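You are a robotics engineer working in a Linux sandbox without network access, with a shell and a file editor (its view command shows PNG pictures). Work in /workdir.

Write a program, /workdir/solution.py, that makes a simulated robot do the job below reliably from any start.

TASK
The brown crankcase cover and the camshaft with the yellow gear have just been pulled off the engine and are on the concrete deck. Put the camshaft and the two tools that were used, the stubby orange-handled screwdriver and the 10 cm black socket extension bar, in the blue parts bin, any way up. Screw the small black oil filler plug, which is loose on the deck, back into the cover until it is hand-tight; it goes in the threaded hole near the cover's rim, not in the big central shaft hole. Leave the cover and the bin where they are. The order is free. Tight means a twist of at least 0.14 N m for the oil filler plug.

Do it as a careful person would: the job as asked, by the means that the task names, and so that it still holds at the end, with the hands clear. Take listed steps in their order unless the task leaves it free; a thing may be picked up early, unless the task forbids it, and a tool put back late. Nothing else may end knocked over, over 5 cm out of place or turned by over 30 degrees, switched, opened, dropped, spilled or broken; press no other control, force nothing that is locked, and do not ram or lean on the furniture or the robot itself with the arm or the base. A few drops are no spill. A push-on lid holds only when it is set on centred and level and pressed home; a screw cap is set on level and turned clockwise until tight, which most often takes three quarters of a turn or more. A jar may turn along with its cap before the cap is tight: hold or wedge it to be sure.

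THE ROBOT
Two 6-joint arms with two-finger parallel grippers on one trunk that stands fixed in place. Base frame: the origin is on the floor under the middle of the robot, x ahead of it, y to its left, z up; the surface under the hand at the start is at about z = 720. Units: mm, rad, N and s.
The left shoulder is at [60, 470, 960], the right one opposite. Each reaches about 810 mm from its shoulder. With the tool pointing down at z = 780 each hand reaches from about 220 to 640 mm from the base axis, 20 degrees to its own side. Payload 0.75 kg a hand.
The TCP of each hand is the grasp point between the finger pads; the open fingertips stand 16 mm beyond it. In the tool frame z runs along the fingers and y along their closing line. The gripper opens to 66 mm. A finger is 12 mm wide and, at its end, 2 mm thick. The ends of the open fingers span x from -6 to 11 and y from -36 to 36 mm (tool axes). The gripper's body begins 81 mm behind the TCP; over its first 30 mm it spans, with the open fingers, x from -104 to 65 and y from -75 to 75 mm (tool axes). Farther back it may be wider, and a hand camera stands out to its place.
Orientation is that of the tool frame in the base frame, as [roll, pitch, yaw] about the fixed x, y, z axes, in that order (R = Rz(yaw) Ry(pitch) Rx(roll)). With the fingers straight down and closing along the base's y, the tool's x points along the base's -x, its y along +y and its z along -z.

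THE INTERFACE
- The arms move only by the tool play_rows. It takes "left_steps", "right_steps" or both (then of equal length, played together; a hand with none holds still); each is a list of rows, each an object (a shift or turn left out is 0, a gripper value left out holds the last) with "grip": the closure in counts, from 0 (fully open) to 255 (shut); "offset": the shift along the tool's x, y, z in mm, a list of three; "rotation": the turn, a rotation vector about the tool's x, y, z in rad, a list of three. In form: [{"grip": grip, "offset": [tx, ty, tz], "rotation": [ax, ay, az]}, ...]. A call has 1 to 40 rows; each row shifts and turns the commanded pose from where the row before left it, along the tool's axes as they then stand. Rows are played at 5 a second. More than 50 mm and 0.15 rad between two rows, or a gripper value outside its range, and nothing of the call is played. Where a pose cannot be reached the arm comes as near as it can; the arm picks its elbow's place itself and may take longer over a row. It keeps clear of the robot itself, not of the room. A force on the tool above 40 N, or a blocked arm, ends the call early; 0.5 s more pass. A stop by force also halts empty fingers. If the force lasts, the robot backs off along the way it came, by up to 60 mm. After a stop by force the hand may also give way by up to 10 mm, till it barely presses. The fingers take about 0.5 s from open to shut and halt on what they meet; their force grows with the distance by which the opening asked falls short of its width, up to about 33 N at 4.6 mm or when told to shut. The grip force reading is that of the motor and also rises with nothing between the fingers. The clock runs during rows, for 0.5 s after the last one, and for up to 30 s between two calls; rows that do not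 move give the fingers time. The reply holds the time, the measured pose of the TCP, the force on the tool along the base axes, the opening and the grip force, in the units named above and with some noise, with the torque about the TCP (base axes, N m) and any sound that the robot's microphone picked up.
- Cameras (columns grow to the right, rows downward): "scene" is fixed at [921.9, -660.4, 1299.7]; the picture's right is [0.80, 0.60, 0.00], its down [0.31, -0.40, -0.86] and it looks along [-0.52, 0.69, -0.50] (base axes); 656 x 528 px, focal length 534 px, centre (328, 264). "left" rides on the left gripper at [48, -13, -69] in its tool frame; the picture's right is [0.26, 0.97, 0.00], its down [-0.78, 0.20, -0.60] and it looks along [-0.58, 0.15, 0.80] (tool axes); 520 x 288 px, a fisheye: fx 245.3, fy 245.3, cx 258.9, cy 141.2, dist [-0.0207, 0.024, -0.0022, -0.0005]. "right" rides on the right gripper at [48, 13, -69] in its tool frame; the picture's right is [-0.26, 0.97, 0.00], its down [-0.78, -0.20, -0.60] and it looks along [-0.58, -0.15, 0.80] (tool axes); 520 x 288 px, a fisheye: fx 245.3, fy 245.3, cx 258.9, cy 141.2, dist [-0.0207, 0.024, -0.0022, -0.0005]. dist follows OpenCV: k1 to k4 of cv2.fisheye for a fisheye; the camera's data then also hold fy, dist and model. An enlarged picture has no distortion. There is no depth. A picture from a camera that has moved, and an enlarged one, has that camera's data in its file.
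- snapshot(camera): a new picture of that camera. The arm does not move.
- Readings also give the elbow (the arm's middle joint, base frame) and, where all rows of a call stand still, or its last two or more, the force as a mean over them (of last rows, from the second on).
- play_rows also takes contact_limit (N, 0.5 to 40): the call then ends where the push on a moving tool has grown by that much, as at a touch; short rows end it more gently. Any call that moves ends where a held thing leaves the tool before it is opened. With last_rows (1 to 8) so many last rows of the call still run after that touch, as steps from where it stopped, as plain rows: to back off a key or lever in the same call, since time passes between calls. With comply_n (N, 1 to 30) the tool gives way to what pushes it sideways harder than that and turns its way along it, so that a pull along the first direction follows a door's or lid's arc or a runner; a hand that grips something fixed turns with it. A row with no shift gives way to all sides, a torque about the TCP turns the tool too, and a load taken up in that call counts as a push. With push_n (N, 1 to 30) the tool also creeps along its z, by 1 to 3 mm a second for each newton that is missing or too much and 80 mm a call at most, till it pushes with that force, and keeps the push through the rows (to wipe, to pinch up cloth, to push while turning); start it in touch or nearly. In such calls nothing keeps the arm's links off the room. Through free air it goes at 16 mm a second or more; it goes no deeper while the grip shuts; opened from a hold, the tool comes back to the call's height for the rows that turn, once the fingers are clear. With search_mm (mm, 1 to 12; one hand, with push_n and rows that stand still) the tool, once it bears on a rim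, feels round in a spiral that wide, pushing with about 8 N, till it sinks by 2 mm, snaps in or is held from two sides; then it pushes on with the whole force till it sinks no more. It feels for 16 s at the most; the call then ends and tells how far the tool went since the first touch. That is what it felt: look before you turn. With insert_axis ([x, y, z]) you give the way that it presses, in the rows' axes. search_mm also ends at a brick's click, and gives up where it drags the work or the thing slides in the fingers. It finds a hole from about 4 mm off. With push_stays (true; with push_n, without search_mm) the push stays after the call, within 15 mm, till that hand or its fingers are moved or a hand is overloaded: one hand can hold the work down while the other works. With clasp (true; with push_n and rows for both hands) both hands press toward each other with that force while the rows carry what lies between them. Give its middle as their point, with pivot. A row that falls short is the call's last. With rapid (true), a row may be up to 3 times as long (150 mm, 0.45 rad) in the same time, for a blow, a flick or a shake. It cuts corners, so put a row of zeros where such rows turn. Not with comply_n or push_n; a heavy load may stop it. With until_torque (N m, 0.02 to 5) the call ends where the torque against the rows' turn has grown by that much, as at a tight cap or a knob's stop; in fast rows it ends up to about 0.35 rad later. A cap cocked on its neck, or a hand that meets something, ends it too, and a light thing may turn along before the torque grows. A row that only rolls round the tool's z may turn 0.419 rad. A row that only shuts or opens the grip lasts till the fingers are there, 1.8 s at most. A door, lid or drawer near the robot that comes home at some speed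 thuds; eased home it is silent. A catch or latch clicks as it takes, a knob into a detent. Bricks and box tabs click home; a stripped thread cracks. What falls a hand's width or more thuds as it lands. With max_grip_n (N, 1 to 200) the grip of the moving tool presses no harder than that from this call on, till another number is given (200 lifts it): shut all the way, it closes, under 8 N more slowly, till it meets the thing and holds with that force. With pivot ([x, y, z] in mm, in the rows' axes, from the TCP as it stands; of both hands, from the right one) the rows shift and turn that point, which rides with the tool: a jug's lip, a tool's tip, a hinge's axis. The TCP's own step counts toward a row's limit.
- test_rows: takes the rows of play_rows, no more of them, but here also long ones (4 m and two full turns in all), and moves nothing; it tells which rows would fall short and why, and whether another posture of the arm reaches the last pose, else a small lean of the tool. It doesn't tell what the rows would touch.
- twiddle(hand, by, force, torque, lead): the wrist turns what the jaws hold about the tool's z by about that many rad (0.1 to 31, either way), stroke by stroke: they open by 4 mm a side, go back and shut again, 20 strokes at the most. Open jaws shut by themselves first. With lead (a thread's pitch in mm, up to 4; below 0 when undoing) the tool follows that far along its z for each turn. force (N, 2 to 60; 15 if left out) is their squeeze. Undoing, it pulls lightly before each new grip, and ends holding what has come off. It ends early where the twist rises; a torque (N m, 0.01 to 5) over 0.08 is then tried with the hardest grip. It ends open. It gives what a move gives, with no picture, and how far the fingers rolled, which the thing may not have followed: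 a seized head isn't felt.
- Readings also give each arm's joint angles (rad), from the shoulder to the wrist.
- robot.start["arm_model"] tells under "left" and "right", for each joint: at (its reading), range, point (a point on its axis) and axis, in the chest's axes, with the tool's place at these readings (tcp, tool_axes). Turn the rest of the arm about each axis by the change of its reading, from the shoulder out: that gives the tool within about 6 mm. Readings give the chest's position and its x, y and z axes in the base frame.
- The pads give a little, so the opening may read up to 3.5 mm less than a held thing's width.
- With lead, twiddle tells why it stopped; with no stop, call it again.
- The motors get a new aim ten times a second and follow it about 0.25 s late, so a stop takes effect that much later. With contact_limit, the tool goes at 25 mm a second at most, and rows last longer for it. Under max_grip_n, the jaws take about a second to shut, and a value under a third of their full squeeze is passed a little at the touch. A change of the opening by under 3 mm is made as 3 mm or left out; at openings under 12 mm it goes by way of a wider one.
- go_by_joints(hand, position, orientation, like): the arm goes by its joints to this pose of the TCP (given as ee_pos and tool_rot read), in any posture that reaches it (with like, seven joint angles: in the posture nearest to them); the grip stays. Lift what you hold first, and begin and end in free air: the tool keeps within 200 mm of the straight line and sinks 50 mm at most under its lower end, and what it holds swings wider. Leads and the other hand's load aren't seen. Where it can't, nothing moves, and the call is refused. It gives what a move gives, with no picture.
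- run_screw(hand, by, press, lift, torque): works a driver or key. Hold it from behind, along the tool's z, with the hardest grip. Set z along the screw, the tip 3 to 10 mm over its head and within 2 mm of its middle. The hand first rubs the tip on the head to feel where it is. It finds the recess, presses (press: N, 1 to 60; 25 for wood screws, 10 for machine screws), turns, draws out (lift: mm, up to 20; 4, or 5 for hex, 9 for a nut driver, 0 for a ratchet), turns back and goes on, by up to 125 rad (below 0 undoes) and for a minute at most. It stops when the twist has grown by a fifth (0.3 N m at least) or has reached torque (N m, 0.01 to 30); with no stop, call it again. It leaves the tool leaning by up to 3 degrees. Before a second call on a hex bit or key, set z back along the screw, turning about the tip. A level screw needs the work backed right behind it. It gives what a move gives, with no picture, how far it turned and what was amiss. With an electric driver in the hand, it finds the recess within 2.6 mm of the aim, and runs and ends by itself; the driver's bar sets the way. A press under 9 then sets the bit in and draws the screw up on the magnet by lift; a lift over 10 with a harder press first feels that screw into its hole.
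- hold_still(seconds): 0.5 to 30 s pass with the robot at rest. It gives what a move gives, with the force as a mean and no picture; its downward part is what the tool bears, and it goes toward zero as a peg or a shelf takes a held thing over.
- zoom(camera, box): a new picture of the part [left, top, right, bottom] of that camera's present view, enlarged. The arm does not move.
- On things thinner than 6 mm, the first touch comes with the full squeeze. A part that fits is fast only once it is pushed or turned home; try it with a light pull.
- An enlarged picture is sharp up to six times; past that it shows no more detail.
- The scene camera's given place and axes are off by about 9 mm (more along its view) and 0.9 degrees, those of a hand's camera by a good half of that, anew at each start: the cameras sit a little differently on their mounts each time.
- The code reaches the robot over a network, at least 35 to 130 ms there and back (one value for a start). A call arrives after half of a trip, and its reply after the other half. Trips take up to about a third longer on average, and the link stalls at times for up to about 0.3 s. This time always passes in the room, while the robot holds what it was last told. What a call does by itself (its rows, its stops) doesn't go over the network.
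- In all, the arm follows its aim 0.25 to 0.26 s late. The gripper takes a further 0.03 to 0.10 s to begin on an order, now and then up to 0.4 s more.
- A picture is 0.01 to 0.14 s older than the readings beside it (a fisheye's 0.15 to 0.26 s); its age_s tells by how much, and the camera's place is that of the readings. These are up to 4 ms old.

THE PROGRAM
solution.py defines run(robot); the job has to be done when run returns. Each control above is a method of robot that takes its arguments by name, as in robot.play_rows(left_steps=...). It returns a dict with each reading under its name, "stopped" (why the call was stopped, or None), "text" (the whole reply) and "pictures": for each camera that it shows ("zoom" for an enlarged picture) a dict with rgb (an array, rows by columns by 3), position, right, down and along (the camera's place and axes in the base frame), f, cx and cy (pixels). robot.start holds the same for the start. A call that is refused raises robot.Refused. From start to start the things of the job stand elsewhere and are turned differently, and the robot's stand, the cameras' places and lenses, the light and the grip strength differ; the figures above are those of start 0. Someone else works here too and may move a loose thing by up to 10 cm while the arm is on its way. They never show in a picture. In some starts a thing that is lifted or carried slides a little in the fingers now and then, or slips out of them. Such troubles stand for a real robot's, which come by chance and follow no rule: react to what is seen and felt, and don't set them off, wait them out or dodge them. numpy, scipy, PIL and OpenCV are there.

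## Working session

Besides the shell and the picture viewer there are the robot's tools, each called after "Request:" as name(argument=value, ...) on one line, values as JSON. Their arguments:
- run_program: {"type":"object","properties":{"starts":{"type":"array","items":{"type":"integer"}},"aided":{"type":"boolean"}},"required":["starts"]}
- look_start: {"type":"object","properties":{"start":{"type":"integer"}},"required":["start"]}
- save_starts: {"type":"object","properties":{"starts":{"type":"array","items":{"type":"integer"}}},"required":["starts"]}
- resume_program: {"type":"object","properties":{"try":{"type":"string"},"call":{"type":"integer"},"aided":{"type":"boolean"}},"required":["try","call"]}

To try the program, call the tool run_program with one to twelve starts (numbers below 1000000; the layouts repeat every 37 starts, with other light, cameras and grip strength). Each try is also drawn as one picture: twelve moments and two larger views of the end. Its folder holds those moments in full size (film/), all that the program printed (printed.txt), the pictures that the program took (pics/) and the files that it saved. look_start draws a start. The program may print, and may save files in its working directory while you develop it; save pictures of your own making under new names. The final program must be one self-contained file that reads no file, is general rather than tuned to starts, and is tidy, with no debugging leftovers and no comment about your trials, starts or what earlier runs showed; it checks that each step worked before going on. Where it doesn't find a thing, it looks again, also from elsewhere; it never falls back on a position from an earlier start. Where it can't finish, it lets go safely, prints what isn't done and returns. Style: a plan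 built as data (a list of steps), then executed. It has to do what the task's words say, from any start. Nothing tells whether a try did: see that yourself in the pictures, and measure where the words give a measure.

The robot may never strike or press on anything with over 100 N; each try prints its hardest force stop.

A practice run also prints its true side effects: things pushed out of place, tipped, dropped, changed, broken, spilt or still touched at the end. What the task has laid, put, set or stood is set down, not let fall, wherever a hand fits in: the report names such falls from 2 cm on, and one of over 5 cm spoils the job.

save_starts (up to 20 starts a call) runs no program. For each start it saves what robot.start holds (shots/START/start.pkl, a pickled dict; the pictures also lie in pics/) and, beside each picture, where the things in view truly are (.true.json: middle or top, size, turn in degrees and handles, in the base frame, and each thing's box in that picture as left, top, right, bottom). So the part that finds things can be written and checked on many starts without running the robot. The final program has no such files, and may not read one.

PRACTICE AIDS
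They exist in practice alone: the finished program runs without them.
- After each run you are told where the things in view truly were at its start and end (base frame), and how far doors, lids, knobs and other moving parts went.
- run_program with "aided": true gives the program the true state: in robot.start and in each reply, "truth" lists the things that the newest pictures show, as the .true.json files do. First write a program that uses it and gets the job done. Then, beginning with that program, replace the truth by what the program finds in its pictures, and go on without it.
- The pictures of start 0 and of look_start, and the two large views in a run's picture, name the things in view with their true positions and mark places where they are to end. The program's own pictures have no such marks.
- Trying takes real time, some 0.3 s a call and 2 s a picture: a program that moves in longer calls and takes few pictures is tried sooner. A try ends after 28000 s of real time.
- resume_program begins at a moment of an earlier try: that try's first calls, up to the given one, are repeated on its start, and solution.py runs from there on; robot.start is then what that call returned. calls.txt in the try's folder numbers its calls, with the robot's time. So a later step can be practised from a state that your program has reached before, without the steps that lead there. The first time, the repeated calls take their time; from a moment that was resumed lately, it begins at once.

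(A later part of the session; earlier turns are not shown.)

```bash
cd /workdir && cat src/e_space.py src/f_cell.py
```

```text
# ---------------------------------------------------------------- room to move

FINGER_END = 16.0
PAD_MIDDLE = 2.5
WRIST_BEHIND, FOREARM, LOWEST_ELBOW, STRAIGHT_ELBOW = 200.0, 300.0, (300.0, 60.0), 0.2
LEAST_ROOM, GOOD_ROOM, AMPLE_ROOM = 4.5, 8.0, 20.0
LONGEST_FALL = 43.0
NOTHING = np.zeros((0, 3))
CHANCE = np.random.default_rng(0)
BIN_AREA, BIN_INSIDE = (45.0, 90.0), (68.0, 110.0)
PLATE = block((-200, PLATE_FRONT), (-600, 600), PLATE_HEIGHTS)
HAND_BODY = [block((-21, 21), (-76, 76), (-72, -101)), block((20, 65), (-26, 26), (-70, -96)),
             np.array([(x, y, z) for x, z in ((-104, -95), (-113, -118), (-76, -138), (-68, -112)) for y in (-26, 26)]),
             block((-72, 20), (-24, 24), (-120, -136)), block((-36, 22), (-24, 24), (-100, -135)),
             rod(38, -130, -235)]

# Where a thing is to be set down: the spot, the half sizes of the area round it (in the spot's
# axes), the best place in it, whether it must stand, and the thing that takes it or else the
# outline on the deck that it must stay within.
Site = namedtuple("Site", "spot half best upright holder outline", defaults=(False, None, None))
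Move = namedtuple("Move", "cost arm grasp place")


def skin(parts, step=10.0):
    """Points spread over the surfaces of convex parts."""
    points = []
    for part in parts:
        for corners in part[ConvexHull(part).simplices]:
            n = int(np.linalg.norm(corners - np.roll(corners, 1, 0), axis=1).max() / step) + 1
            points.append(np.array([(i, j, n - i - j) for i in range(n + 1) for j in range(n + 1 - i)]) @ corners / n)
    points = np.vstack([part for part in parts if len(part) < 20] + points)
    return points[np.unique((points / step).round(), axis=0, return_index=True)[1]]


@functools.cache
def hand_skin(opening):
    return np.vstack([skin(fingers(opening), 8.0), skin(HAND_BODY)])


class Space:
    """The deck and the bodies on it, each taken as a column that reaches down to the deck."""

    def __init__(self, parts):
        self.columns = [(np.unique(ConvexHull(part[:, :2]).equations.round(3), axis=0), part.min(0), part.max(0))
                        for part in parts]

    def margins(self, points, limit):
        """For each column near the points, how far they are beside it and above it."""
        low, high = points.min(0) - limit, points.max(0) + limit
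        for sides, first, last in self.columns:
            if (first[:2] < high[:2]).all() and (last > low).all():
                yield (sides[:, :2] @ points[:, :2].T + sides[:, 2:]).max(0), points[:, 2] - last[2]

    def gaps(self, points, limit=AMPLE_ROOM):
        gaps = np.full(len(points), limit)
        for beside, above in self.margins(points, limit):
            gaps = np.minimum(gaps, np.maximum(beside, above))
        return gaps

    def hand_gaps(self, tool, opening, load=NOTHING, landing=AMPLE_ROOM):
        """Gaps round the hand and its load (points in the tool frame).

        The fingertips and the load have landing added to their height over the deck.
        """
        own = hand_skin(round(opening))
        points = tool(np.vstack([own, load]))
        height = points[:, 2] - DECK + landing
        height[:len(own)] -= landing * (own[:, 2] < -15)
        return np.minimum(self.gaps(points), height)

    def lift_needed(self, points):
        """How far the points have to be raised to be well clear of every column."""
        return max([0.0] + [np.max(GOOD_ROOM - above - 9 * np.maximum(beside - GOOD_ROOM, 0))
                            for beside, above in self.margins(points, AMPLE_ROOM)])


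def crowding(gaps):
    """A smooth cost of narrow gaps."""
    return (5 * np.log1p(np.sum(np.exp((5 - gaps) / 2) - np.exp((5 - AMPLE_ROOM) / 2)))
            + 0.5 * np.maximum(6 - gaps, 0).sum())


def strain(arm, tool, rise=0.0):
    """Cost of a pose and the way up from it: it grows steeply near the ends of the arm's reach."""
    wrist = tool.p - WRIST_BEHIND * tool.R[:, 2] - arm.shoulder
    reach = max(np.linalg.norm(wrist), np.linalg.norm(wrist + rise * UP))
    from_elbow = np.hypot(max(np.hypot(*wrist[:2]) - LOWEST_ELBOW[0], 0), min(wrist[2] - LOWEST_ELBOW[1], 0))
    beyond = max(reach - 2 * FOREARM * np.cos((arm.least_bend - STRAIGHT_ELBOW) / 2), from_elbow - FOREARM + 3) + 2
    roll = abs(wrap(heading(tool.R[:, 1]) - np.pi / 2 - heading(wrist)))
    return (0.002 * max(reach - 550, 0) ** 2 + 0.6 * max(beyond, 0) ** 1.5 + 0.1 * max(230 - reach, 0)
            + 12 * (1 + tool.R[2, 2]) + 100 * max(roll - 2.7, 0) ** 2)


def optimise(cost, ranges, rounds):
    """Good points within the ranges, the cheapest first, by evolving a crowd of them."""
    low, high = np.transpose(ranges)
    crowd = sorted(((cost(x), tuple(x)) for x in CHANCE.uniform(low, high, (20 * rounds, len(low)))))
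    for size, spread in ((24, 0.15), (10, 0.06), (4, 0.03)):
        for k, (value, x) in enumerate(crowd[:size]):
            step, stride = spread, np.zeros(len(low))
            for _ in range(24 * rounds // size):
                change = step * (high - low) * CHANCE.normal(size=len(low)) * (CHANCE.random(len(low)) < 0.5)
                ahead = np.clip(x + change + stride * CHANCE.normal(1, 1), low, high)
                trial = cost(ahead)
                if trial < value:
                    value, x, stride, step = trial, tuple(ahead), 0.5 * (stride + ahead - x), step * 1.3
                else:
                    stride, step = 0.8 * stride, step * 0.95
            crowd[k] = value, x
        crowd.sort()
    return [np.array(x) for _, x in crowd[:24]]


def grasp_pose(thing, station, spin, lean, flip):
    """Tool pose that closes across the thing's axis at a station, leaning about the closing line."""
    axis = thing.pose.R[:, 2]
    across = unit(thing.pose.R[:, 1] * (1, 1, 0) if thing.upright else cross(UP, axis))
    y = np.sign(flip) * turn(spin * axis) @ across
    z = turn(lean * y) @ unit(y[2] * y - UP)
    axes = np.c_[cross(y, z), y, z]
    point, ground = thing.pose([0, 0, station]), thing.pose(thing.corners)[:, 2].min()
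    slant = 5.5 * abs(axes[2, 0]) + (thing.hold.width / 2 + 5) * abs(y[2])
    beyond = min((point[2] - ground - thing.hold.tips - slant) / -z[2], FINGER_END)
    return Pose(point - axes @ (PAD_MIDDLE, 0, FINGER_END - beyond), axes), beyond


def landing_pose(thing, held, site, x, y, yaw, lean, lean_to):
    """Pose of the held thing as it touches the site."""
    if site.upright or thing.upright:
        axes = thing.pose.R
        sideways = cross(axes[:, 2], UP)
        tilt = np.arctan2(np.linalg.norm(sideways), axes[2, 2])
        axes = yaw_turn(yaw) @ turn(tilt * unit(sideways + 1e-12)) @ axes
    else:
        axes = pointing_down(site.spot.p, yaw, lean, lean_to).R @ held.R
    return thing.set_down(axes, site.spot([x, y, 0]))


def clearing_height(site):
    return BIN_RIM + 15 if site.half == BIN_AREA else 30.0


def plan_move(arm, thing, site, others):
    """The best way for the arm to take the thing (unless it holds it) to the site, or None."""
    space = Space(others)
    at_grasp = Space(others + [thing.pose(part) for part in thing.body if np.ptp(part[:, 0]) > FULL_OPENING])
    hold, surface = thing.hold, skin(thing.body) if any(site.half) else NOTHING
    rise, width = clearing_height(site), arm.opening if arm.load else hold.width
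    stands = site.upright or thing.upright

    def move(values):
        grasp, beyond = (thing.pose @ arm.held.inverse(), 9.0) if arm.load else grasp_pose(thing, *values[5:])
        held = grasp.inverse() @ thing.pose
        landing = landing_pose(thing, held, site, *values[:5])
        place, drop, sink = landing @ held.inverse(), 0.0, 0.0
        if stands:
            gaps = space.hand_gaps(place, width + 12, held(surface))
        else:
            drop = space.lift_needed(np.vstack([place(hand_skin(round(width + 12))), landing(surface)]))
            sink = drop + max(landing(thing.middle)[2] - site.spot.p[2] - thing.rests[-1](thing.middle)[2], 0)
            place, gaps = place.shifted(drop * UP), np.array([AMPLE_ROOM])
        cost = strain(arm, place, rise) + 0.0003 * np.sum((values[:2] - site.best) ** 2)
        cost += 0.1 * (sink + drop) + 0.3 * max(sink - 15, 0) + 0.6 * max(drop - 10, 0)
        if site.outline is not None:
            cost += sink
            cost += max(0, (site.outline @ [*landing(thing.middle)[:2], 1]).max())
            cost -= 0.15 * space.gaps(landing(surface), 80.0).min()
        if not arm.load:
            gaps = np.r_[gaps, at_grasp.hand_gaps(grasp, width + 18)]
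            cost += strain(arm, grasp, 30.0) + 12 * grasp.R[2, 1] ** 2 + 2 * max(4 - beyond, 0)
            cost += 0.002 * (values[5] - np.mean(hold.stretch)) ** 2 + 25 * np.clip(values[7] - hold.lean, 0, 0.4)
        return Move(cost + crowding(gaps), arm, grasp, place), gaps.min() >= LEAST_ROOM and sink < LONGEST_FALL

    out = arm.bearing(site.spot.p)
    ranges = [(-site.half[0], site.half[0]), (-site.half[1], site.half[1]),
              (out - 3.3, out + 3.3), (-0.2, 0.9), (out - 1, out + 1)]
    if not arm.load:
        ranges += [hold.stretch, (-hold.spin, hold.spin), (-0.9, 0.9), (-1, 1)]
    for values in optimise(lambda values: move(values)[0].cost, ranges, 30 if stands else 8 * len(ranges)):
        found, sound = move(values)
        poses = [found.place, found.place.shifted(rise * UP)]
        poses += [] if arm.load else [found.grasp, found.grasp.shifted(30 * UP)]
        if sound and all(arm.joints_for(pose) is not None for pose in poses):
            return found
    return None


# ---------------------------------------------------------------- the work cell

# Left-hand poses (the right hand mirrors them): x, y, z, yaw, lean, way of the lean.
SURVEY = [(330, 260, 1030, 0, 10, 180), (300, 420, 1000, 80, 8, 0), (430, 400, 970, 35, 14, 90),
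          (540, 300, 1000, -10, 18, 0), (500, 190, 990, -60, 12, -90), (400, 190, 960, -110, 12, 120),
          (420, 200, 1010, -20, 15, 150), (320, 220, 980, -150, 10, -30), (350, 380, 1040, -70, 10, -150)]
FURTHER_SURVEY = [(x + 60, y + 30, z - 20, yaw + 25, 22, 20) for x, y, z, yaw, *_ in SURVEY[:5]]
PARKED = (300, 430, 1010, 0, 0, 0)
REGION = np.array([(120, -620), (900, 680)])
IN_HAND = [0.8, 0.6, 4, 0.015, 0.05, 0.02]


def mirrored(arm, x, y, z, yaw, lean, lean_to):
    return pointing_down([x, arm.side * y, z], *np.radians([arm.side * yaw, lean, arm.side * lean_to]))


class Cell:
    """Both arms and what is known of the things."""

    def __init__(self, robot):
        self.robot, self.state = robot, robot.start
        self.arms = [Arm(self, hand) for hand in HANDS]
        self.things = make_things()
        self.deck = None

    def call(self, name, **arguments):
        self.state = getattr(self.robot, name)(**arguments)
        return self.state["stopped"]

    def rest(self):
        self.call("hold_still", seconds=0.5)

    def bodies(self, *left_out):
        left_out += tuple(arm.load for arm in self.arms)
        return [PLATE] + [thing.pose(part) for thing in self.things.values()
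                          if thing.pose and thing not in left_out for part in thing.body]

    def room(self, arm, tools):
        """The narrowest gap round the hand and its load in each of the poses."""
        space = Space(self.bodies())
        load = arm.held(skin(arm.load.body)) if arm.load else NOTHING
        return np.array([space.hand_gaps(tool, arm.opening, load, 0.0).min() for tool in tools])

    def route(self, arm, goal):
        """A path of joint angles to the goal, as high over the things as is needed."""
        if arm.adrift:
            arm.jump(arm.q)
        ways, routes = [arm.ways_up(q) for q in (arm.q, arm.reach(goal))], []
        for out, back in sorted(itertools.product(*ways), key=lambda pair: len(pair[0]) + len(pair[1])):
            path = [*out, *joint_line(out[-1], back[-1]), *back[-2::-1]]
            tools = [arm.tool_at(q) for q in path]
            gaps = self.room(arm, tools)
            wanted = [gaps[end] - 0.5 + 0.08 * np.array([tool.gap(tools[end])[0] for tool in tools]) for end in (0, -1)]
            routes.append((np.min(gaps - np.minimum(np.minimum(*wanted), 16)), path))
            if routes[-1][0] >= 0:
                break
        return max(routes, key=lambda route: route[0])[1][1:]

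    def travel(self, arm, goal):
        arm.lead(self.route(arm, goal))

    def park(self, arm):
        goal = mirrored(arm, *PARKED)
        if arm.pose.gap(goal)[0] > 30:
            self.travel(arm, goal)

    def make_way(self, arm):
        for other in self.arms:
            if other is not arm:
                self.park(other)

    def sweep(self, poses):
        """Wide views of the deck from the empty hands."""
        views, arms = [], [arm for arm in self.arms if not arm.load]
        for pose in poses:
            for arm in arms:
                if arm.pose.p[2] > DECK + 220:
                    arm.jump(arm.reach(mirrored(arm, *pose)))
                else:
                    self.travel(arm, mirrored(arm, *pose))
            self.rest()
            views += [arm.look() for arm in arms]
        return views

    def viewpoints(self, arm, point, radius, distance, count, slant):
        """Poses that show what lies round the point from above and from different sides."""
        spots = np.array([(48 - ahead * (depth + 69), aside * (depth + 69), depth) for depth in distance + np.arange(0, 81, 40)
                          for ahead in (0.15, 0.3, 0.5) for aside in (-0.7, -0.35, 0, 0.35, 0.7)])
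        ring = np.vstack([disc(share * min(radius, 110), 0) for share in (0.4, 0.8)])
        worth = 45 * arm.visible(spots[:, None] + ring) - 0.06 * (np.linalg.norm(spots, axis=1) - distance)
        out, eye, options = arm.bearing(point), arm.camera_at(Pose([0, 0, 0])).p, []
        for yaw, lean in itertools.product(np.radians(range(-150, 151, 30)), np.radians(range(0, 60, 8))):
            axes = pointing_down(point, out + yaw, lean, out).R
            for spot, gain in zip(spots, worth):
                tool, ray = Pose(point - axes @ spot, axes), unit(axes @ (eye - spot))
                options.append((strain(arm, tool) + 40 * abs(np.cos(slant) - ray[2]) + 0.5 * abs(yaw) - gain, ray, tool))
        options = sorted(options, key=lambda option: option[0])[:500]
        costs, rays = (np.array([option[k] for option in options]) for k in (0, 1))
        chosen = []
        while len(chosen) < count and costs.min() < 100:
            best = np.argmin(costs)
            costs[best], (_, ray, tool) = np.inf, options[best]
            if arm.joints_for(tool, extra=0.22) is not None and self.room(arm, [tool])[0] > 15:
                chosen.append(tool)
                costs += 12 * np.exp(-np.sum((rays - ray) ** 2, 1) / 0.12)
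        return sorted(chosen, key=lambda tool: np.abs(arm.joints_for(tool) - arm.q).max())

    def views_of(self, arm, point, radius, distance, count, slant=0.0):
        self.make_way(arm)
        views = []
        for tool in self.viewpoints(arm, point, radius, distance, count, slant):
            self.travel(arm, tool)
            self.rest()
            views.append(arm.look(point, radius + 15))
        return views

    def nearest_arm(self, point):
        """The arm that is best placed for a point; one that is at work there is preferred."""
        return min(self.arms, key=lambda arm: np.linalg.norm(arm.shoulder - point) + np.linalg.norm(arm.pose.p - point))

    def recognise(self, thing, views, region=REGION, ground=0.0):
        """Search the views for the thing and keep its pose if it is there; a doubtful find gets a closer look."""
        holders = [self.things[name] for name in ("cover", "bin") if name != thing.name and not ground]
        taken = [holder.pose(holder.corners) for holder in holders if not holder.lost]
        pose, share = search(views, thing, *region, taken, ground)
        trace("recognise", thing.name, round(share, 2), pose and pose(thing.middle), "ground", ground)
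        trust = thing.trust * (0.75 if ground else 1.0)
        if 0.6 * trust < share < trust and not ground:
            centre = pose(thing.middle)
            views = self.views_of(self.nearest_arm(centre), centre, thing.radius + 20, 150, 3, slant=0.45)
            pose, share = search(views, thing, centre[:2] - 40, centre[:2] + 40, taken, ground)
            trace("closer", thing.name, round(share, 2), pose and pose(thing.middle))
        if share >= trust:
            thing.pose, thing.lost = pose, False
        return share >= trust

    def confirm(self, thing, views, layers=None):
        """Refine the thing's pose in the views; tells whether it is still where it was."""
        pose, share = fit_outline(views, layers or thing.layers, thing.pose, ON_DECK, 5)
        shift = np.linalg.norm(pose(thing.middle) - thing.centre)
        trace("confirm", thing.name, round(share, 2), pose(thing.middle) - thing.centre)
        thing.lost = share < 0.8 * thing.trust or shift > 8
        if not thing.lost:
            thing.pose = pose
        return not thing.lost

    def in_bin(self, thing):
        place = self.things["bin"].pose.inverse()(thing.centre)
        return (np.abs(place[:2]) < BIN_INSIDE).all() and place[2] < BIN_RIM

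    def look_in_bin(self, thing):
        tub = self.things["bin"]
        views = self.views_of(self.nearest_arm(tub.centre), tub.pose(BIN_FLOOR * UP), 110, 170, 2)
        return self.recognise(thing, views, [tub.pose.p[:2] - 115, tub.pose.p[:2] + 115], BIN_FLOOR)

    def find(self, thing):
        """Look for a thing that is not where it was: nearby at first, then everywhere."""
        thing.lost, views = True, []
        if thing.pose:
            spot = np.r_[thing.centre[:2], DECK]
            views = self.views_of(self.nearest_arm(spot), spot, 100 + thing.radius, 190, 3, slant=0.45)
            if self.recognise(thing, views, [spot[:2] - 170, spot[:2] + 170]):
                return
        if thing.lying and not self.things["bin"].lost and self.look_in_bin(thing):
            return
        for poses in (SURVEY, FURTHER_SURVEY):
            views += self.sweep(poses)
            if self.recognise(thing, views):
                return
        raise Trouble(f"the {thing.name} was not found")

    def feel_load(self, arm):
        """Tell whether the hand still holds its load; if not, that is lost somewhere below it."""
        self.rest()
        if arm.load and arm.opening < 2.5:
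            thing, arm.load = arm.load, None
            thing.pose, thing.lost = thing.set_down(thing.rests[-1].R, np.r_[arm.pose.p[:2], DECK]), True
        return arm.load is not None

    def check_load(self, arm):
        """Make sure of the load; of one that stands, measure how it sits and tell how far it has slid."""
        thing = arm.load
        if not self.feel_load(arm):
            raise Trouble(f"the {thing.name} is not in the hand")
        if not thing.upright:
            return 0.0
        view = arm.look(arm.pose(arm.held(thing.middle)), thing.radius + 15, at_load=True)
        held, share = fit_held(view, thing, arm.pose, arm.held)
        slid = np.linalg.norm(held(thing.corners) - arm.held(thing.corners), axis=1).max()
        trace("held", thing.name, round(share, 2), "slid", round(slid, 1), "w", arm.opening, held.p)
        if share < 0.45:
            return 0.0
        thing.pose, arm.held = thing.pose @ arm.held.inverse() @ held, held
        return slid


def fit_held(view, thing, tool, held):
    """The pose in the tool frame of a thing that may have slid down and swung between the pads."""
    down = -(held.R @ thing.pose.R.T)[:, 2]
    pads = Pose([PAD_MIDDLE, 0, 8], turn([0, np.arctan2(down[0], down[2]), 0]))
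    local = copy.copy(view)
    local.pose = (tool @ pads).inverse() @ view.pose
    layers = [(colour, [(pads.inverse() @ held)(part) for part in parts]) for colour, parts in thing.layers]
    fits = []
    for swing, slide in itertools.product((0.0, -0.25, 0.25, -0.5, 0.5), (0, 9)):
        slip, share = fit_outline([local], layers, Pose([0, 0, slide], turn([0, swing, 0])), IN_HAND, 6)
        fits.append((share - 0.2 * abs(swing) - 0.005 * slide, pads @ slip @ pads.inverse() @ held))
        if share > 0.85:
            break
    return max(fits, key=lambda fit: fit[0])[::-1]
```

```bash
cd /workdir && cat src/g_steps.py
```

```text
# ---------------------------------------------------------------- picking and placing

def bin_site(cell, thing):
    tub = cell.things["bin"]
    return Site(tub.pose.shifted(BIN_FLOOR * UP), BIN_AREA, (0, 45) if thing.upright else (0, -45), False, tub)


def hole_site(cell, thing):
    cover = cell.things["cover"]
    return Site(cover.pose.shifted(THREAD_START * UP), (0, 0), (0, 0), True, cover)


def deck_site(cell, goal):
    """Free deck from where the arm that is nearest to the goal can take a thing any way round."""
    side = 1 if goal.spot.p[1] > 0 else -1
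    return Site(Pose([430, 0, DECK]), (200, 420), (-60, 200 * side), goal.upright, None, cell.deck)


def best_move(cell, thing, site, arms):
    """The best move by any of the arms; it is sought again while no easy one has turned up."""
    near = [arm for arm in arms
            if max(np.linalg.norm((point - arm.shoulder)[:2]) for point in (thing.centre, site.spot.p)) < 790]
    moves = []
    for _ in range(3):
        moves += filter(None, [plan_move(arm, thing, site, cell.bodies(thing)) for arm in near])
        if any(move.cost < 14 for move in moves):
            break
    return min(moves, key=lambda move: move.cost, default=None)


def hover_for(cell, arm, grasp):
    """A pose short of the grasp, with room round it, from which the camera sees the thing."""
    options = [grasp.shifted(up * UP - back * grasp.R[:, 2])
               for up, back in ((25, 45), (50, 45), (60, 20), (85, 45), (120, 45))]
    options = [pose for pose in options if arm.joints_for(pose) is not None] or options
    return options[np.argmax(np.minimum(cell.room(arm, options), 15))]


def pick(cell, thing, move):
    """Look at the thing from close by, take it and see that it is held."""
    arm, before, width = move.arm, thing.pose, thing.hold.width
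    station = before.inverse()(move.grasp([PAD_MIDDLE, 0, 8])) * UP
    cell.make_way(arm)
    arm.grip(max(width + 18, 40))
    cell.travel(arm, hover_for(cell, arm, move.grasp))
    cell.rest()
    if not cell.confirm(thing, [arm.look(thing.centre, thing.radius + 20)]):
        raise Trouble(f"the {thing.name} is no longer where it was")
    swing = 0.0 if thing.hold.spin > 1 else turn_vector(thing.pose.R @ before.R.T)[2]
    grasp = move.grasp.turned(swing * UP, before(station)).shifted(thing.pose(station) - before(station))
    arm.grip(width + 18)
    arm.follow([grasp.shifted(32 * UP), grasp.shifted(20 * UP)])
    arm.settle(grasp.shifted(20 * UP), 2.5, tries=3)
    arm.follow([grasp], pace=6)
    arm.settle(grasp, 1.5)
    trace("at grasp", arm.hand, arm.pose.p - grasp.p, "lean", np.degrees(np.arccos(-grasp.R[2, 2])).round())
    arm.grip(0)
    if abs(arm.opening - width) > 5:
        thing.lost = True
        arm.grip(width + 18)
        raise Trouble(f"the fingers did not close on the {thing.name} as planned")
    held = arm.pose.inverse() @ thing.pose
    arm.load, arm.held = thing, held.shifted(held(station) * (0, -1, 0))
    arm.follow([grasp.shifted(30 * UP)], pace=8)
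    cell.check_load(arm)


def mouth_of(holder):
    """The layer, middle and radius of what takes a thing: the bin, or the cover's filler hole."""
    points = holder.pose(np.vstack(holder.layers[0][1]))
    return holder.layers[:1], points.mean(0), np.linalg.norm(points - points.mean(0), axis=1).max()


def glance(cell, arm, holder):
    """Tell whether the holder is in its place, as far as the hand sees it from where it is."""
    layers, middle, radius = mouth_of(holder)
    views = [arm.look(middle, radius + 15)]
    return not in_view(views, layers, holder.pose) or cell.confirm(holder, views, layers)


def sight(cell, arm, holder):
    """Measure the holder's place from several sides."""
    for _ in range(2):
        layers, middle, radius = mouth_of(holder)
        if cell.confirm(holder, cell.views_of(arm, middle, radius + 7, 70 + 0.55 * radius, 3), layers):
            return
        cell.find(holder)
    raise Trouble(f"the {holder.name} could not be measured")


def carry_over(cell, arm, site_for):
    """Bring the load over its site and give the pose that sets it down, or None if there is none."""
    thing, sighted = arm.load, False
    for _ in range(5):
        site = site_for(cell, thing)
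        move = best_move(cell, thing, site, [arm])
        if move is None:
            return None
        cell.travel(arm, move.place.shifted(clearing_height(site) * UP))
        foot = (move.place @ arm.held)(thing.corners)[:, 2].min()
        slid = cell.check_load(arm)
        if site.holder and not sighted and not glance(cell, arm, site.holder):
            sight(cell, arm, site.holder)
            sighted = True
        elif slid < 4:
            sag = foot - (move.place @ arm.held)(thing.corners)[:, 2].min()
            return move.place.shifted(site_for(cell, thing).spot.p - site.spot.p + sag * UP)
    raise Trouble(f"the {thing.name} keeps sliding in the fingers")


def let_go(cell, arm, place, site):
    """Open the fingers where the load now is and draw the hand up from the place."""
    thing = arm.load
    thing.pose, arm.load = arm.pose @ arm.held, None
    if not thing.upright:
        thing.pose = thing.set_down(yaw_turn(heading(thing.pose.R[:, 2])) @ thing.rests[-1].R,
                                    np.r_[thing.centre[:2], site.spot.p[2]])
    arm.grip(arm.opening + 13)
    cell.rest()
    arm.follow([place.shifted(25 * UP)], pace=8, free=False)
    arm.follow([place.shifted(clearing_height(site) * UP)])


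def set_down(cell, arm, place, site):
    """Lower the load till it bears on the site, as far as the hand has room, and let go of it."""
    spare = Space(cell.bodies()).hand_gaps(place, arm.opening + 13).min() - LEAST_ROOM
    arm.follow([place.shifted(15 * UP)], pace=15)
    arm.settle(place.shifted(15 * UP), 2.5, tries=3)
    arm.follow([place.shifted(-np.clip(spare, 1, 2 if arm.load.upright else 6) * UP)], pace=4, free=False)
    trace("at place", arm.pose.p - place.p, "spare", round(spare), "lean", np.degrees(np.arccos(-place.R[2, 2])).round(), "foot, middle", (place @ arm.held)(arm.load.corners)[:, 2].min().round() - site.spot.p[2].round(), (place @ arm.held)(arm.load.middle)[2].round() - site.spot.p[2].round())
    let_go(cell, arm, place, site)


def put_on_deck(cell, arm, site):
    thing, place = arm.load, carry_over(cell, arm, lambda *_: site)
    if place is None:
        raise Trouble(f"no free place for the {thing.name}")
    set_down(cell, arm, place, site)
    cell.find(thing)


def bring(cell, thing, site_for):
    """Take the thing over its site, by way of the deck if no one grip will do.

    Gives the arm and the pose that sets the thing down.
    """
    for _ in range(3):
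        arm = next((arm for arm in cell.arms if arm.load is thing), None)
        site = site_for(cell, thing)
        direct = thing.upright or not site.upright
        if arm is None:
            move = best_move(cell, thing, site, cell.arms) if direct else None
            direct, move = bool(move), move or best_move(cell, thing, deck_site(cell, site), cell.arms)
            if move is None:
                raise Trouble(f"no hand can take the {thing.name} where it lies")
            arm = move.arm
            pick(cell, thing, move)
        cell.make_way(arm)
        place = carry_over(cell, arm, site_for) if direct else None
        if place:
            return arm, place
        put_on_deck(cell, arm, deck_site(cell, site))
    raise Trouble(f"no way was found to take the {thing.name} to its place")


# ---------------------------------------------------------------- screwing

# The plug's foot enters the hole by one edge, is pushed to the wall and righted. For each stage:
# its tilt, its place toward the low edge and over the rim, and the pace.
ENTRY = [(0.21, -2.5, 6, 8), (0.21, -2.5, -1, 2), (0.21, 4, -4, 1.5), (0.0, 0, -10, 5)]
# Ways to tilt it, from the way the hand leans; best is sideways and not away from the shoulder.
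ENTRY_WAYS = np.radians(range(-135, 181, 45))
FORK = (0, 0, 12)   # the middle of the pads' hold on the tab, in the tool frame
ROLL_END, ROLL_STEP = 2.95, 0.22
LIGHT_SQUEEZE, STALL_TWIST = 6, 0.31
FIRM_STROKE = np.radians([3, 6, 9, 12])
TIGHT_TWIST, TURNED_ALONG = 0.3, np.radians(3)
SEATED = 2.0


def enter_hole(cell, arm, place, way):
    """Slip the held plug into the hole with its low edge this way; gives the last pose if it went in."""
    foot, rim = arm.held.p, cell.things["cover"].pose(BOSS_TOP * UP)
    upright = place.turned(cross((place @ arm.held).R[:, 2], UP), place(foot))
    low, space = level(heading(place.R[:, 2]) + way), Space(cell.bodies())
    give = (np.linalg.norm((rim - arm.shoulder)[:2]) / 170) ** 2   # the arm is stiff near its base

    def pose_for(tilt, along, up):
        spot = rim + along * low + up * UP
        return upright.shifted(spot - upright(foot)).turned(tilt * cross(UP, low), spot)

    def height():
        return arm.pose(foot)[2] - rim[2]

    poses = [pose_for(*stage[:3]) for stage in ENTRY]
    if any(arm.joints_for(pose, extra=-0.1) is None or space.hand_gaps(pose, arm.opening).min() < 3 for pose in poses):
        return None
    arm.follow(poses[:1], ENTRY[0][3])
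    arm.settle(poses[0], 1.0, foot)
    for tilt, along, up, pace in ENTRY[1:] + 4 * ENTRY[-1:]:
        depth = max(up, min(height(), 1) - give)
        arm.follow([pose_for(tilt, along, depth)], pace, free=False)
        trace("  stage", round(depth, 1), arm.pose(foot) - rim, arm.reading("ft_force"))
        if depth == ENTRY[-1][2]:
            break
    trace("entry", np.degrees(way), arm.pose(foot) - rim, "lean", np.degrees(np.arccos(-place.R[2, 2])).round(), truth(cell))
    if height() < -4:
        return poses[-1]
    arm.follow([poses[-1].shifted(32 * UP)], pace=5)
    cell.check_load(arm)
    if not glance(cell, arm, cell.things["cover"]):
        raise Trouble("the filler hole is not where it was")
    return None


def fit_plug(views, plug, cover):
    """The pose of the plug, straight or askew in the hole, and the share of its head's outline found."""
    head = [(colour, parts[1:]) for colour, parts in plug.layers]

    def best_fit(height, tilts, freedom):
        return max((fit_outline(views, head, Pose(cover.pose(height * UP), turn(tilt) @ yaw_turn(yaw)),
                                [6, 6, 4, freedom, freedom, 0.5], 7)
                    for tilt in tilts for yaw in np.arange(0, np.pi, 0.4)), key=lambda fit: fit[1])

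    straight = best_fit(THREAD_END + 2, [np.zeros(3)], 0.01)
    if straight[1] > 0.85:
        return straight
    askew = best_fit(BOSS_TOP - 5, [0.3 * level(way) for way in np.arange(4) * np.pi / 2], 0.2)
    trace("  askew", round(straight[1], 2), round(askew[1], 2), np.degrees(np.arccos(askew[0].R[2, 2])).round())
    return askew if askew[1] > straight[1] + 0.08 else straight


def plug_in_hole(cell):
    plug = cell.things["plug"]
    place = cell.things["cover"].pose.inverse()(plug.pose.p)
    return (not plug.lost and plug.pose.R[2, 2] > 0.99 and np.hypot(*place[:2]) < 5
            and THREAD_END - 4 < place[2] < (THREAD_START + BOSS_TOP) / 2)


def sight_plug(cell, arm):
    """Look for the plug at the hole; tells whether it stands straight in it."""
    plug, cover = cell.things["plug"], cell.things["cover"]
    for again in (False, True):
        if again:
            cell.find(cover)
        views = cell.views_of(arm, cover.pose((BOSS_TOP + 15) * UP), 24, 70, 3, slant=0.65)
        pose, share = fit_plug(views, plug, cover)
        trace("plug", round(share, 2), "yaw", np.degrees(heading(pose.R[:, 0])).round(), pose.p - cover.pose.p - THREAD_END * UP, truth(cell))
        plug.lost = share < 0.65
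        if not plug.lost:
            plug.pose = pose
            if pose.R[2, 2] > 0.99 and pose.p[2] < cover.pose.p[2] + THREAD_START + 3:
                cover.pose = cover.pose.shifted((pose.p - cover.pose.p) * (1, 1, 0))
            break
    return plug_in_hole(cell)


def straddle(plug, lean, lean_to, depth, height):
    """Tool pose astride the tab: its axis crosses the plug's at a height over the flange."""
    z = pointing_down(plug.pose.p, 0.0, lean, lean_to).R[:, 2]
    y = unit(cross(plug.pose.R[:, 0], z))
    y = y * np.sign(cross(y, z) @ -level(lean_to))
    return Pose(plug.pose((FLANGE_TOP + height) * UP) + (depth - FINGER_END) * z, np.c_[cross(y, z), y, z])


def drawn_back(tool):
    return tool.shifted(-24 * tool.R[:, 2])


def span_on_tab(tool):
    """The opening that the tab takes up; it grows as the closing line slants."""
    return TAB_THICKNESS + 1.5 + 12 * abs(tool.R[2, 1])


def engage(cell, arm, tool, force):
    """Slip the fingers over the tab and shut them."""
    cell.make_way(arm)
    arm.grip(span_on_tab(tool) + 12)
    cell.travel(arm, drawn_back(tool))
    arm.settle(drawn_back(tool), 2.0, tries=3)
    cell.things["plug"].lost = True
    arm.follow([tool], pace=5)
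    arm.settle(tool, 1.0, FORK, tries=8)
    trace("engaged", arm.pose([0, 0, 12]) - tool([0, 0, 12]), "lean", np.degrees(np.arccos(min(1, -tool.R[2, 2]))).round(), "skew", round(tool.R[2, 1], 2))
    if np.linalg.norm(arm.pose(FORK) - tool(FORK)) > 4.5:
        raise Trouble("the fingers did not get over the plug's tab")
    arm.bear_down(0.35)
    arm.grip(0, force)


def disengage(cell, arm):
    """Let go of the tab, draw back and see that the plug stands in its hole."""
    arm.grip(max(span_on_tab(arm.pose), arm.opening) + 9)
    if arm.adrift:
        arm.jump(arm.q)
    arm.follow([drawn_back(arm.pose)], pace=6, free=False)
    if not sight_plug(cell, arm):
        raise Trouble("the plug has come out of its hole")


def room_on_tab(space, tools):
    return min(space.hand_gaps(tool, span_on_tab(tool) + 2, landing=0.0).min() for tool in tools)


def wrist_rolls(cell, arm):
    """Ways to roll the wrist astride the tab by up to half a turn: each one's cost and joint angles.

    A roll ends where the next one can start with the closing line level.
    """
    plug, clockwise = cell.things["plug"], -arm.side * ROLL_JOINT
    space = Space(cell.bodies(plug))
    for lean, lean_to, flip in itertools.product(np.radians(range(0, 60, 2)), (arm.bearing(plug.centre), np.pi), (0, np.pi)):
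        tool = straddle(plug, lean, lean_to, 8.5 - 7.5 * lean, 12 + 2 * lean).nudged([0, 0, 0, 0, 0, flip])
        q = arm.joints_for(tool, extra=0.15)
        if q is not None:
            first = (q @ clockwise + ROLL_END + 0.25) % np.pi - ROLL_END - 0.25
            for start, end, drawback in ((max(first, -ROLL_END), 0.35, 0), (first + np.pi, ROLL_END, 3)):
                angles = np.linspace(start, end, max(int((end - start) / ROLL_STEP) + 2, 1))
                rolls = [q + (angle - q @ clockwise) * clockwise for angle in angles]
                room = room_on_tab(space, map(arm.tool_at, rolls))
                if room > LEAST_ROOM and end - start > 0.3:
                    yield 12 * lean + drawback - min(room, 10) - 8 * min(q[2], 1), rolls


def best_roll(cell, arms):
    options = [(cost, arm, rolls) for arm in arms for cost, rolls in wrist_rolls(cell, arm)]
    if not options:
        raise Trouble("no hand can get at the plug")
    return min(options, key=lambda option: option[0])[1:]


def spin_plug(cell, arm):
    """Run the plug in by one roll of the wrist; tells whether it stopped following.

    The fingers squeeze the tab lightly and work as a universal joint, so the hand may lean.
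    A plug that stands fast prises them apart.
    """
    plug = cell.things["plug"]
    before, (_, rolls) = plug.pose, best_roll(cell, [arm])
    engage(cell, arm, arm.tool_at(rolls[0]), LIGHT_SQUEEZE)
    tips, twists = arm.pose(FORK), [0.0]
    for step in np.diff(rolls, axis=0):
        stopped = arm.play([arm.aim + step / 2, arm.aim + step, arm.aim + step])
        twists.append(arm.twist)
        stalled = arm.opening > span_on_tab(arm.pose) + 2.7 or min(twists[-2:]) > STALL_TWIST
        trace("  spin", round(arm.q[5], 1), "tw", round(arm.twist, 2), "w", round(arm.opening - span_on_tab(arm.pose), 1), arm.pose([0, 0, 12]) - tips, truth(cell))
        if stopped or stalled or arm.opening < 3 or np.linalg.norm(arm.pose(FORK) - tips) > 8:
            break
    rolled = abs((arm.q - rolls[0]) @ ROLL_JOINT)
    disengage(cell, arm)
    return stalled or 0.6 < rolled < 2.5 and abs(wrap(heading(plug.pose.R[:, 0]) - heading(before.R[:, 0]), np.pi)) < 0.15


def firm_grip(cell, arm):
    """A tool pose on the tab, as square to it as can be, from which a firm stroke can be made."""
    plug, options = cell.things["plug"], []
    for lean, aside in itertools.product(np.radians(range(0, 64, 3)), np.radians(range(0, 360, 10))):
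        lean_to = heading(plug.pose.R[:, 0]) + aside
        skew = abs(straddle(plug, lean, lean_to, 0, 0).R[2, 1])
        tool = straddle(plug, lean, lean_to, 7 - 7 * skew, 3 + 7 * np.cos(lean) + 8.5 * np.sin(lean))
        for tool in (tool, tool.nudged([0, 0, 0, 0, 0, np.pi])):
            ends = (tool, tool.turned(-FIRM_STROKE[-1] * UP, plug.pose.p))
            options.append((max(strain(arm, end) for end in ends) + 60 * skew + tool.R[2, 0], ends))
    space = Space(cell.bodies(plug))
    for _, ends in sorted(options, key=lambda option: option[0]):
        if all(arm.joints_for(end, extra=0.15) is not None for end in ends) and room_on_tab(space, ends) > LEAST_ROOM:
            return ends[0]
    raise Trouble(f"the {arm.hand} arm cannot get a firm grip on the plug")


def firm_stroke(cell, arm):
    """Turn the plug a short way about its own axis with the full grip; tells whether it felt tight.

    The twist is read in two ways and the lower counts. A slanted grip adds to it, so it needs more.
    """
    axis, tool = cell.things["plug"].pose.p, firm_grip(cell, arm)
    engage(cell, arm, tool, 200)
    grasp = arm.pose
    for angle in FIRM_STROKE:
        arm.follow([grasp.turned(-angle * UP, axis).shifted(-UP)], pace=5, free=False)
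        cell.rest()
        twist = min(arm.twist / -grasp.R[2, 2], arm.reading("moment")[2])
        trace("  tighten", np.degrees(angle).round(), np.degrees(turn_vector(arm.pose.R @ grasp.R.T)), "T", round(arm.twist / -grasp.R[2, 2], 2), "M", arm.reading("moment"), "w", arm.opening, truth(cell))
        tight = twist > TIGHT_TWIST + min(0.4 * abs(tool.R[2, 1]), 0.12)
        if tight:
            print(f"The plug stands fast against {twist:.2f} N m.")
            break
    disengage(cell, arm)
    return tight


def tighten_plug(cell, arm):
    """Make firm strokes till the plug feels tight or the heavy cover begins to turn along with it."""
    cover = cell.things["cover"]
    cell.find(cover)
    for _ in range(3):
        before = cover.pose
        if firm_stroke(cell, arm):
            return True
        cell.find(cover)
        trace("  cover turned", np.degrees(turn_vector(cover.pose.R @ before.R.T)), cover.pose.p - before.p, truth(cell))
        if turn_vector(before.R @ cover.pose.R.T)[2] > TURNED_ALONG:
            print("The plug stands so fast that the cover turns with it.")
            return True
    return False


# ---------------------------------------------------------------- steps

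def survey(cell):
    """Calibrate both arms on the deck's texture and find the things."""
    views = cell.sweep(SURVEY)
    errors = calibrate({arm.hand: arm.chain for arm in cell.arms}, views)
    for arm in cell.arms:
        arm.errors = errors[arm.hand]
    for poses in ([], FURTHER_SURVEY):
        views += cell.sweep(poses)
        if all([cell.recognise(thing, views) for thing in cell.things.values() if thing.lost]):
            break
    feet = np.vstack([thing.pose(thing.corners) for thing in cell.things.values() if thing.pose] or [NOTHING])
    if len(feet):
        cell.deck = ConvexHull(feet[feet[:, 2] < DECK + 10, :2]).equations + (0, 0, 25)


def make_sure_of(cell, *names):
    for name in names:
        if cell.things[name].lost:
            cell.find(cell.things[name])


def put_in_bin(cell, name):
    make_sure_of(cell, "bin", name)
    thing = cell.things[name]
    if cell.in_bin(thing):
        return
    arm, place = bring(cell, thing, bin_site)
    set_down(cell, arm, place, bin_site(cell, thing))
    if not cell.look_in_bin(thing):
        cell.recognise(thing, cell.sweep(SURVEY[::2]))
    if not cell.in_bin(thing):
        raise Trouble(f"the {name} did not stay in the bin")


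def insert_plug(cell):
    plug, cover = cell.things["plug"], cell.things["cover"]
    make_sure_of(cell, "cover")
    holder = next((arm for arm in cell.arms if arm.load is plug), None)
    at_hole = plug.pose and not holder and np.linalg.norm((plug.centre - cover.pose.p)[:2]) < 50
    if at_hole and (plug_in_hole(cell) or sight_plug(cell, cell.nearest_arm(cover.pose.p))):
        return
    if plug.lost or not at_hole:
        make_sure_of(cell, "plug")
        sight(cell, holder or cell.nearest_arm(cover.pose.p), cover)
    arm, place = bring(cell, plug, hole_site)
    askew = heading(place.R[:, 2]) - arm.bearing(place.p)
    for way in sorted(ENTRY_WAYS, key=lambda way: abs(abs(way) - np.pi / 2) + 0.7 * np.cos(askew + way)):
        home = enter_hole(cell, arm, place, way)
        if home:
            let_go(cell, arm, home, hole_site(cell, plug))
            if not sight_plug(cell, arm):
                raise Trouble("the plug does not stand straight in its hole")
            return
    raise Trouble("the plug did not go into its hole")


def screw_plug(cell):
    insert_plug(cell)
    plug, cover = cell.things["plug"], cell.things["cover"]
    arm, _ = best_roll(cell, cell.arms)
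    if arm is not cell.nearest_arm(plug.centre) and not sight_plug(cell, arm):
        raise Trouble("the plug is not in its hole")
    for _ in range(14):
        if spin_plug(cell, arm) and tighten_plug(cell, arm):
            if plug.pose.p[2] > cover.pose.p[2] + THREAD_END + SEATED:
                raise Trouble("the plug binds before it is seated")
            return
    raise Trouble("the plug did not come tight")


def clear_hands(cell):
    for arm in cell.arms:
        cell.park(arm)
```

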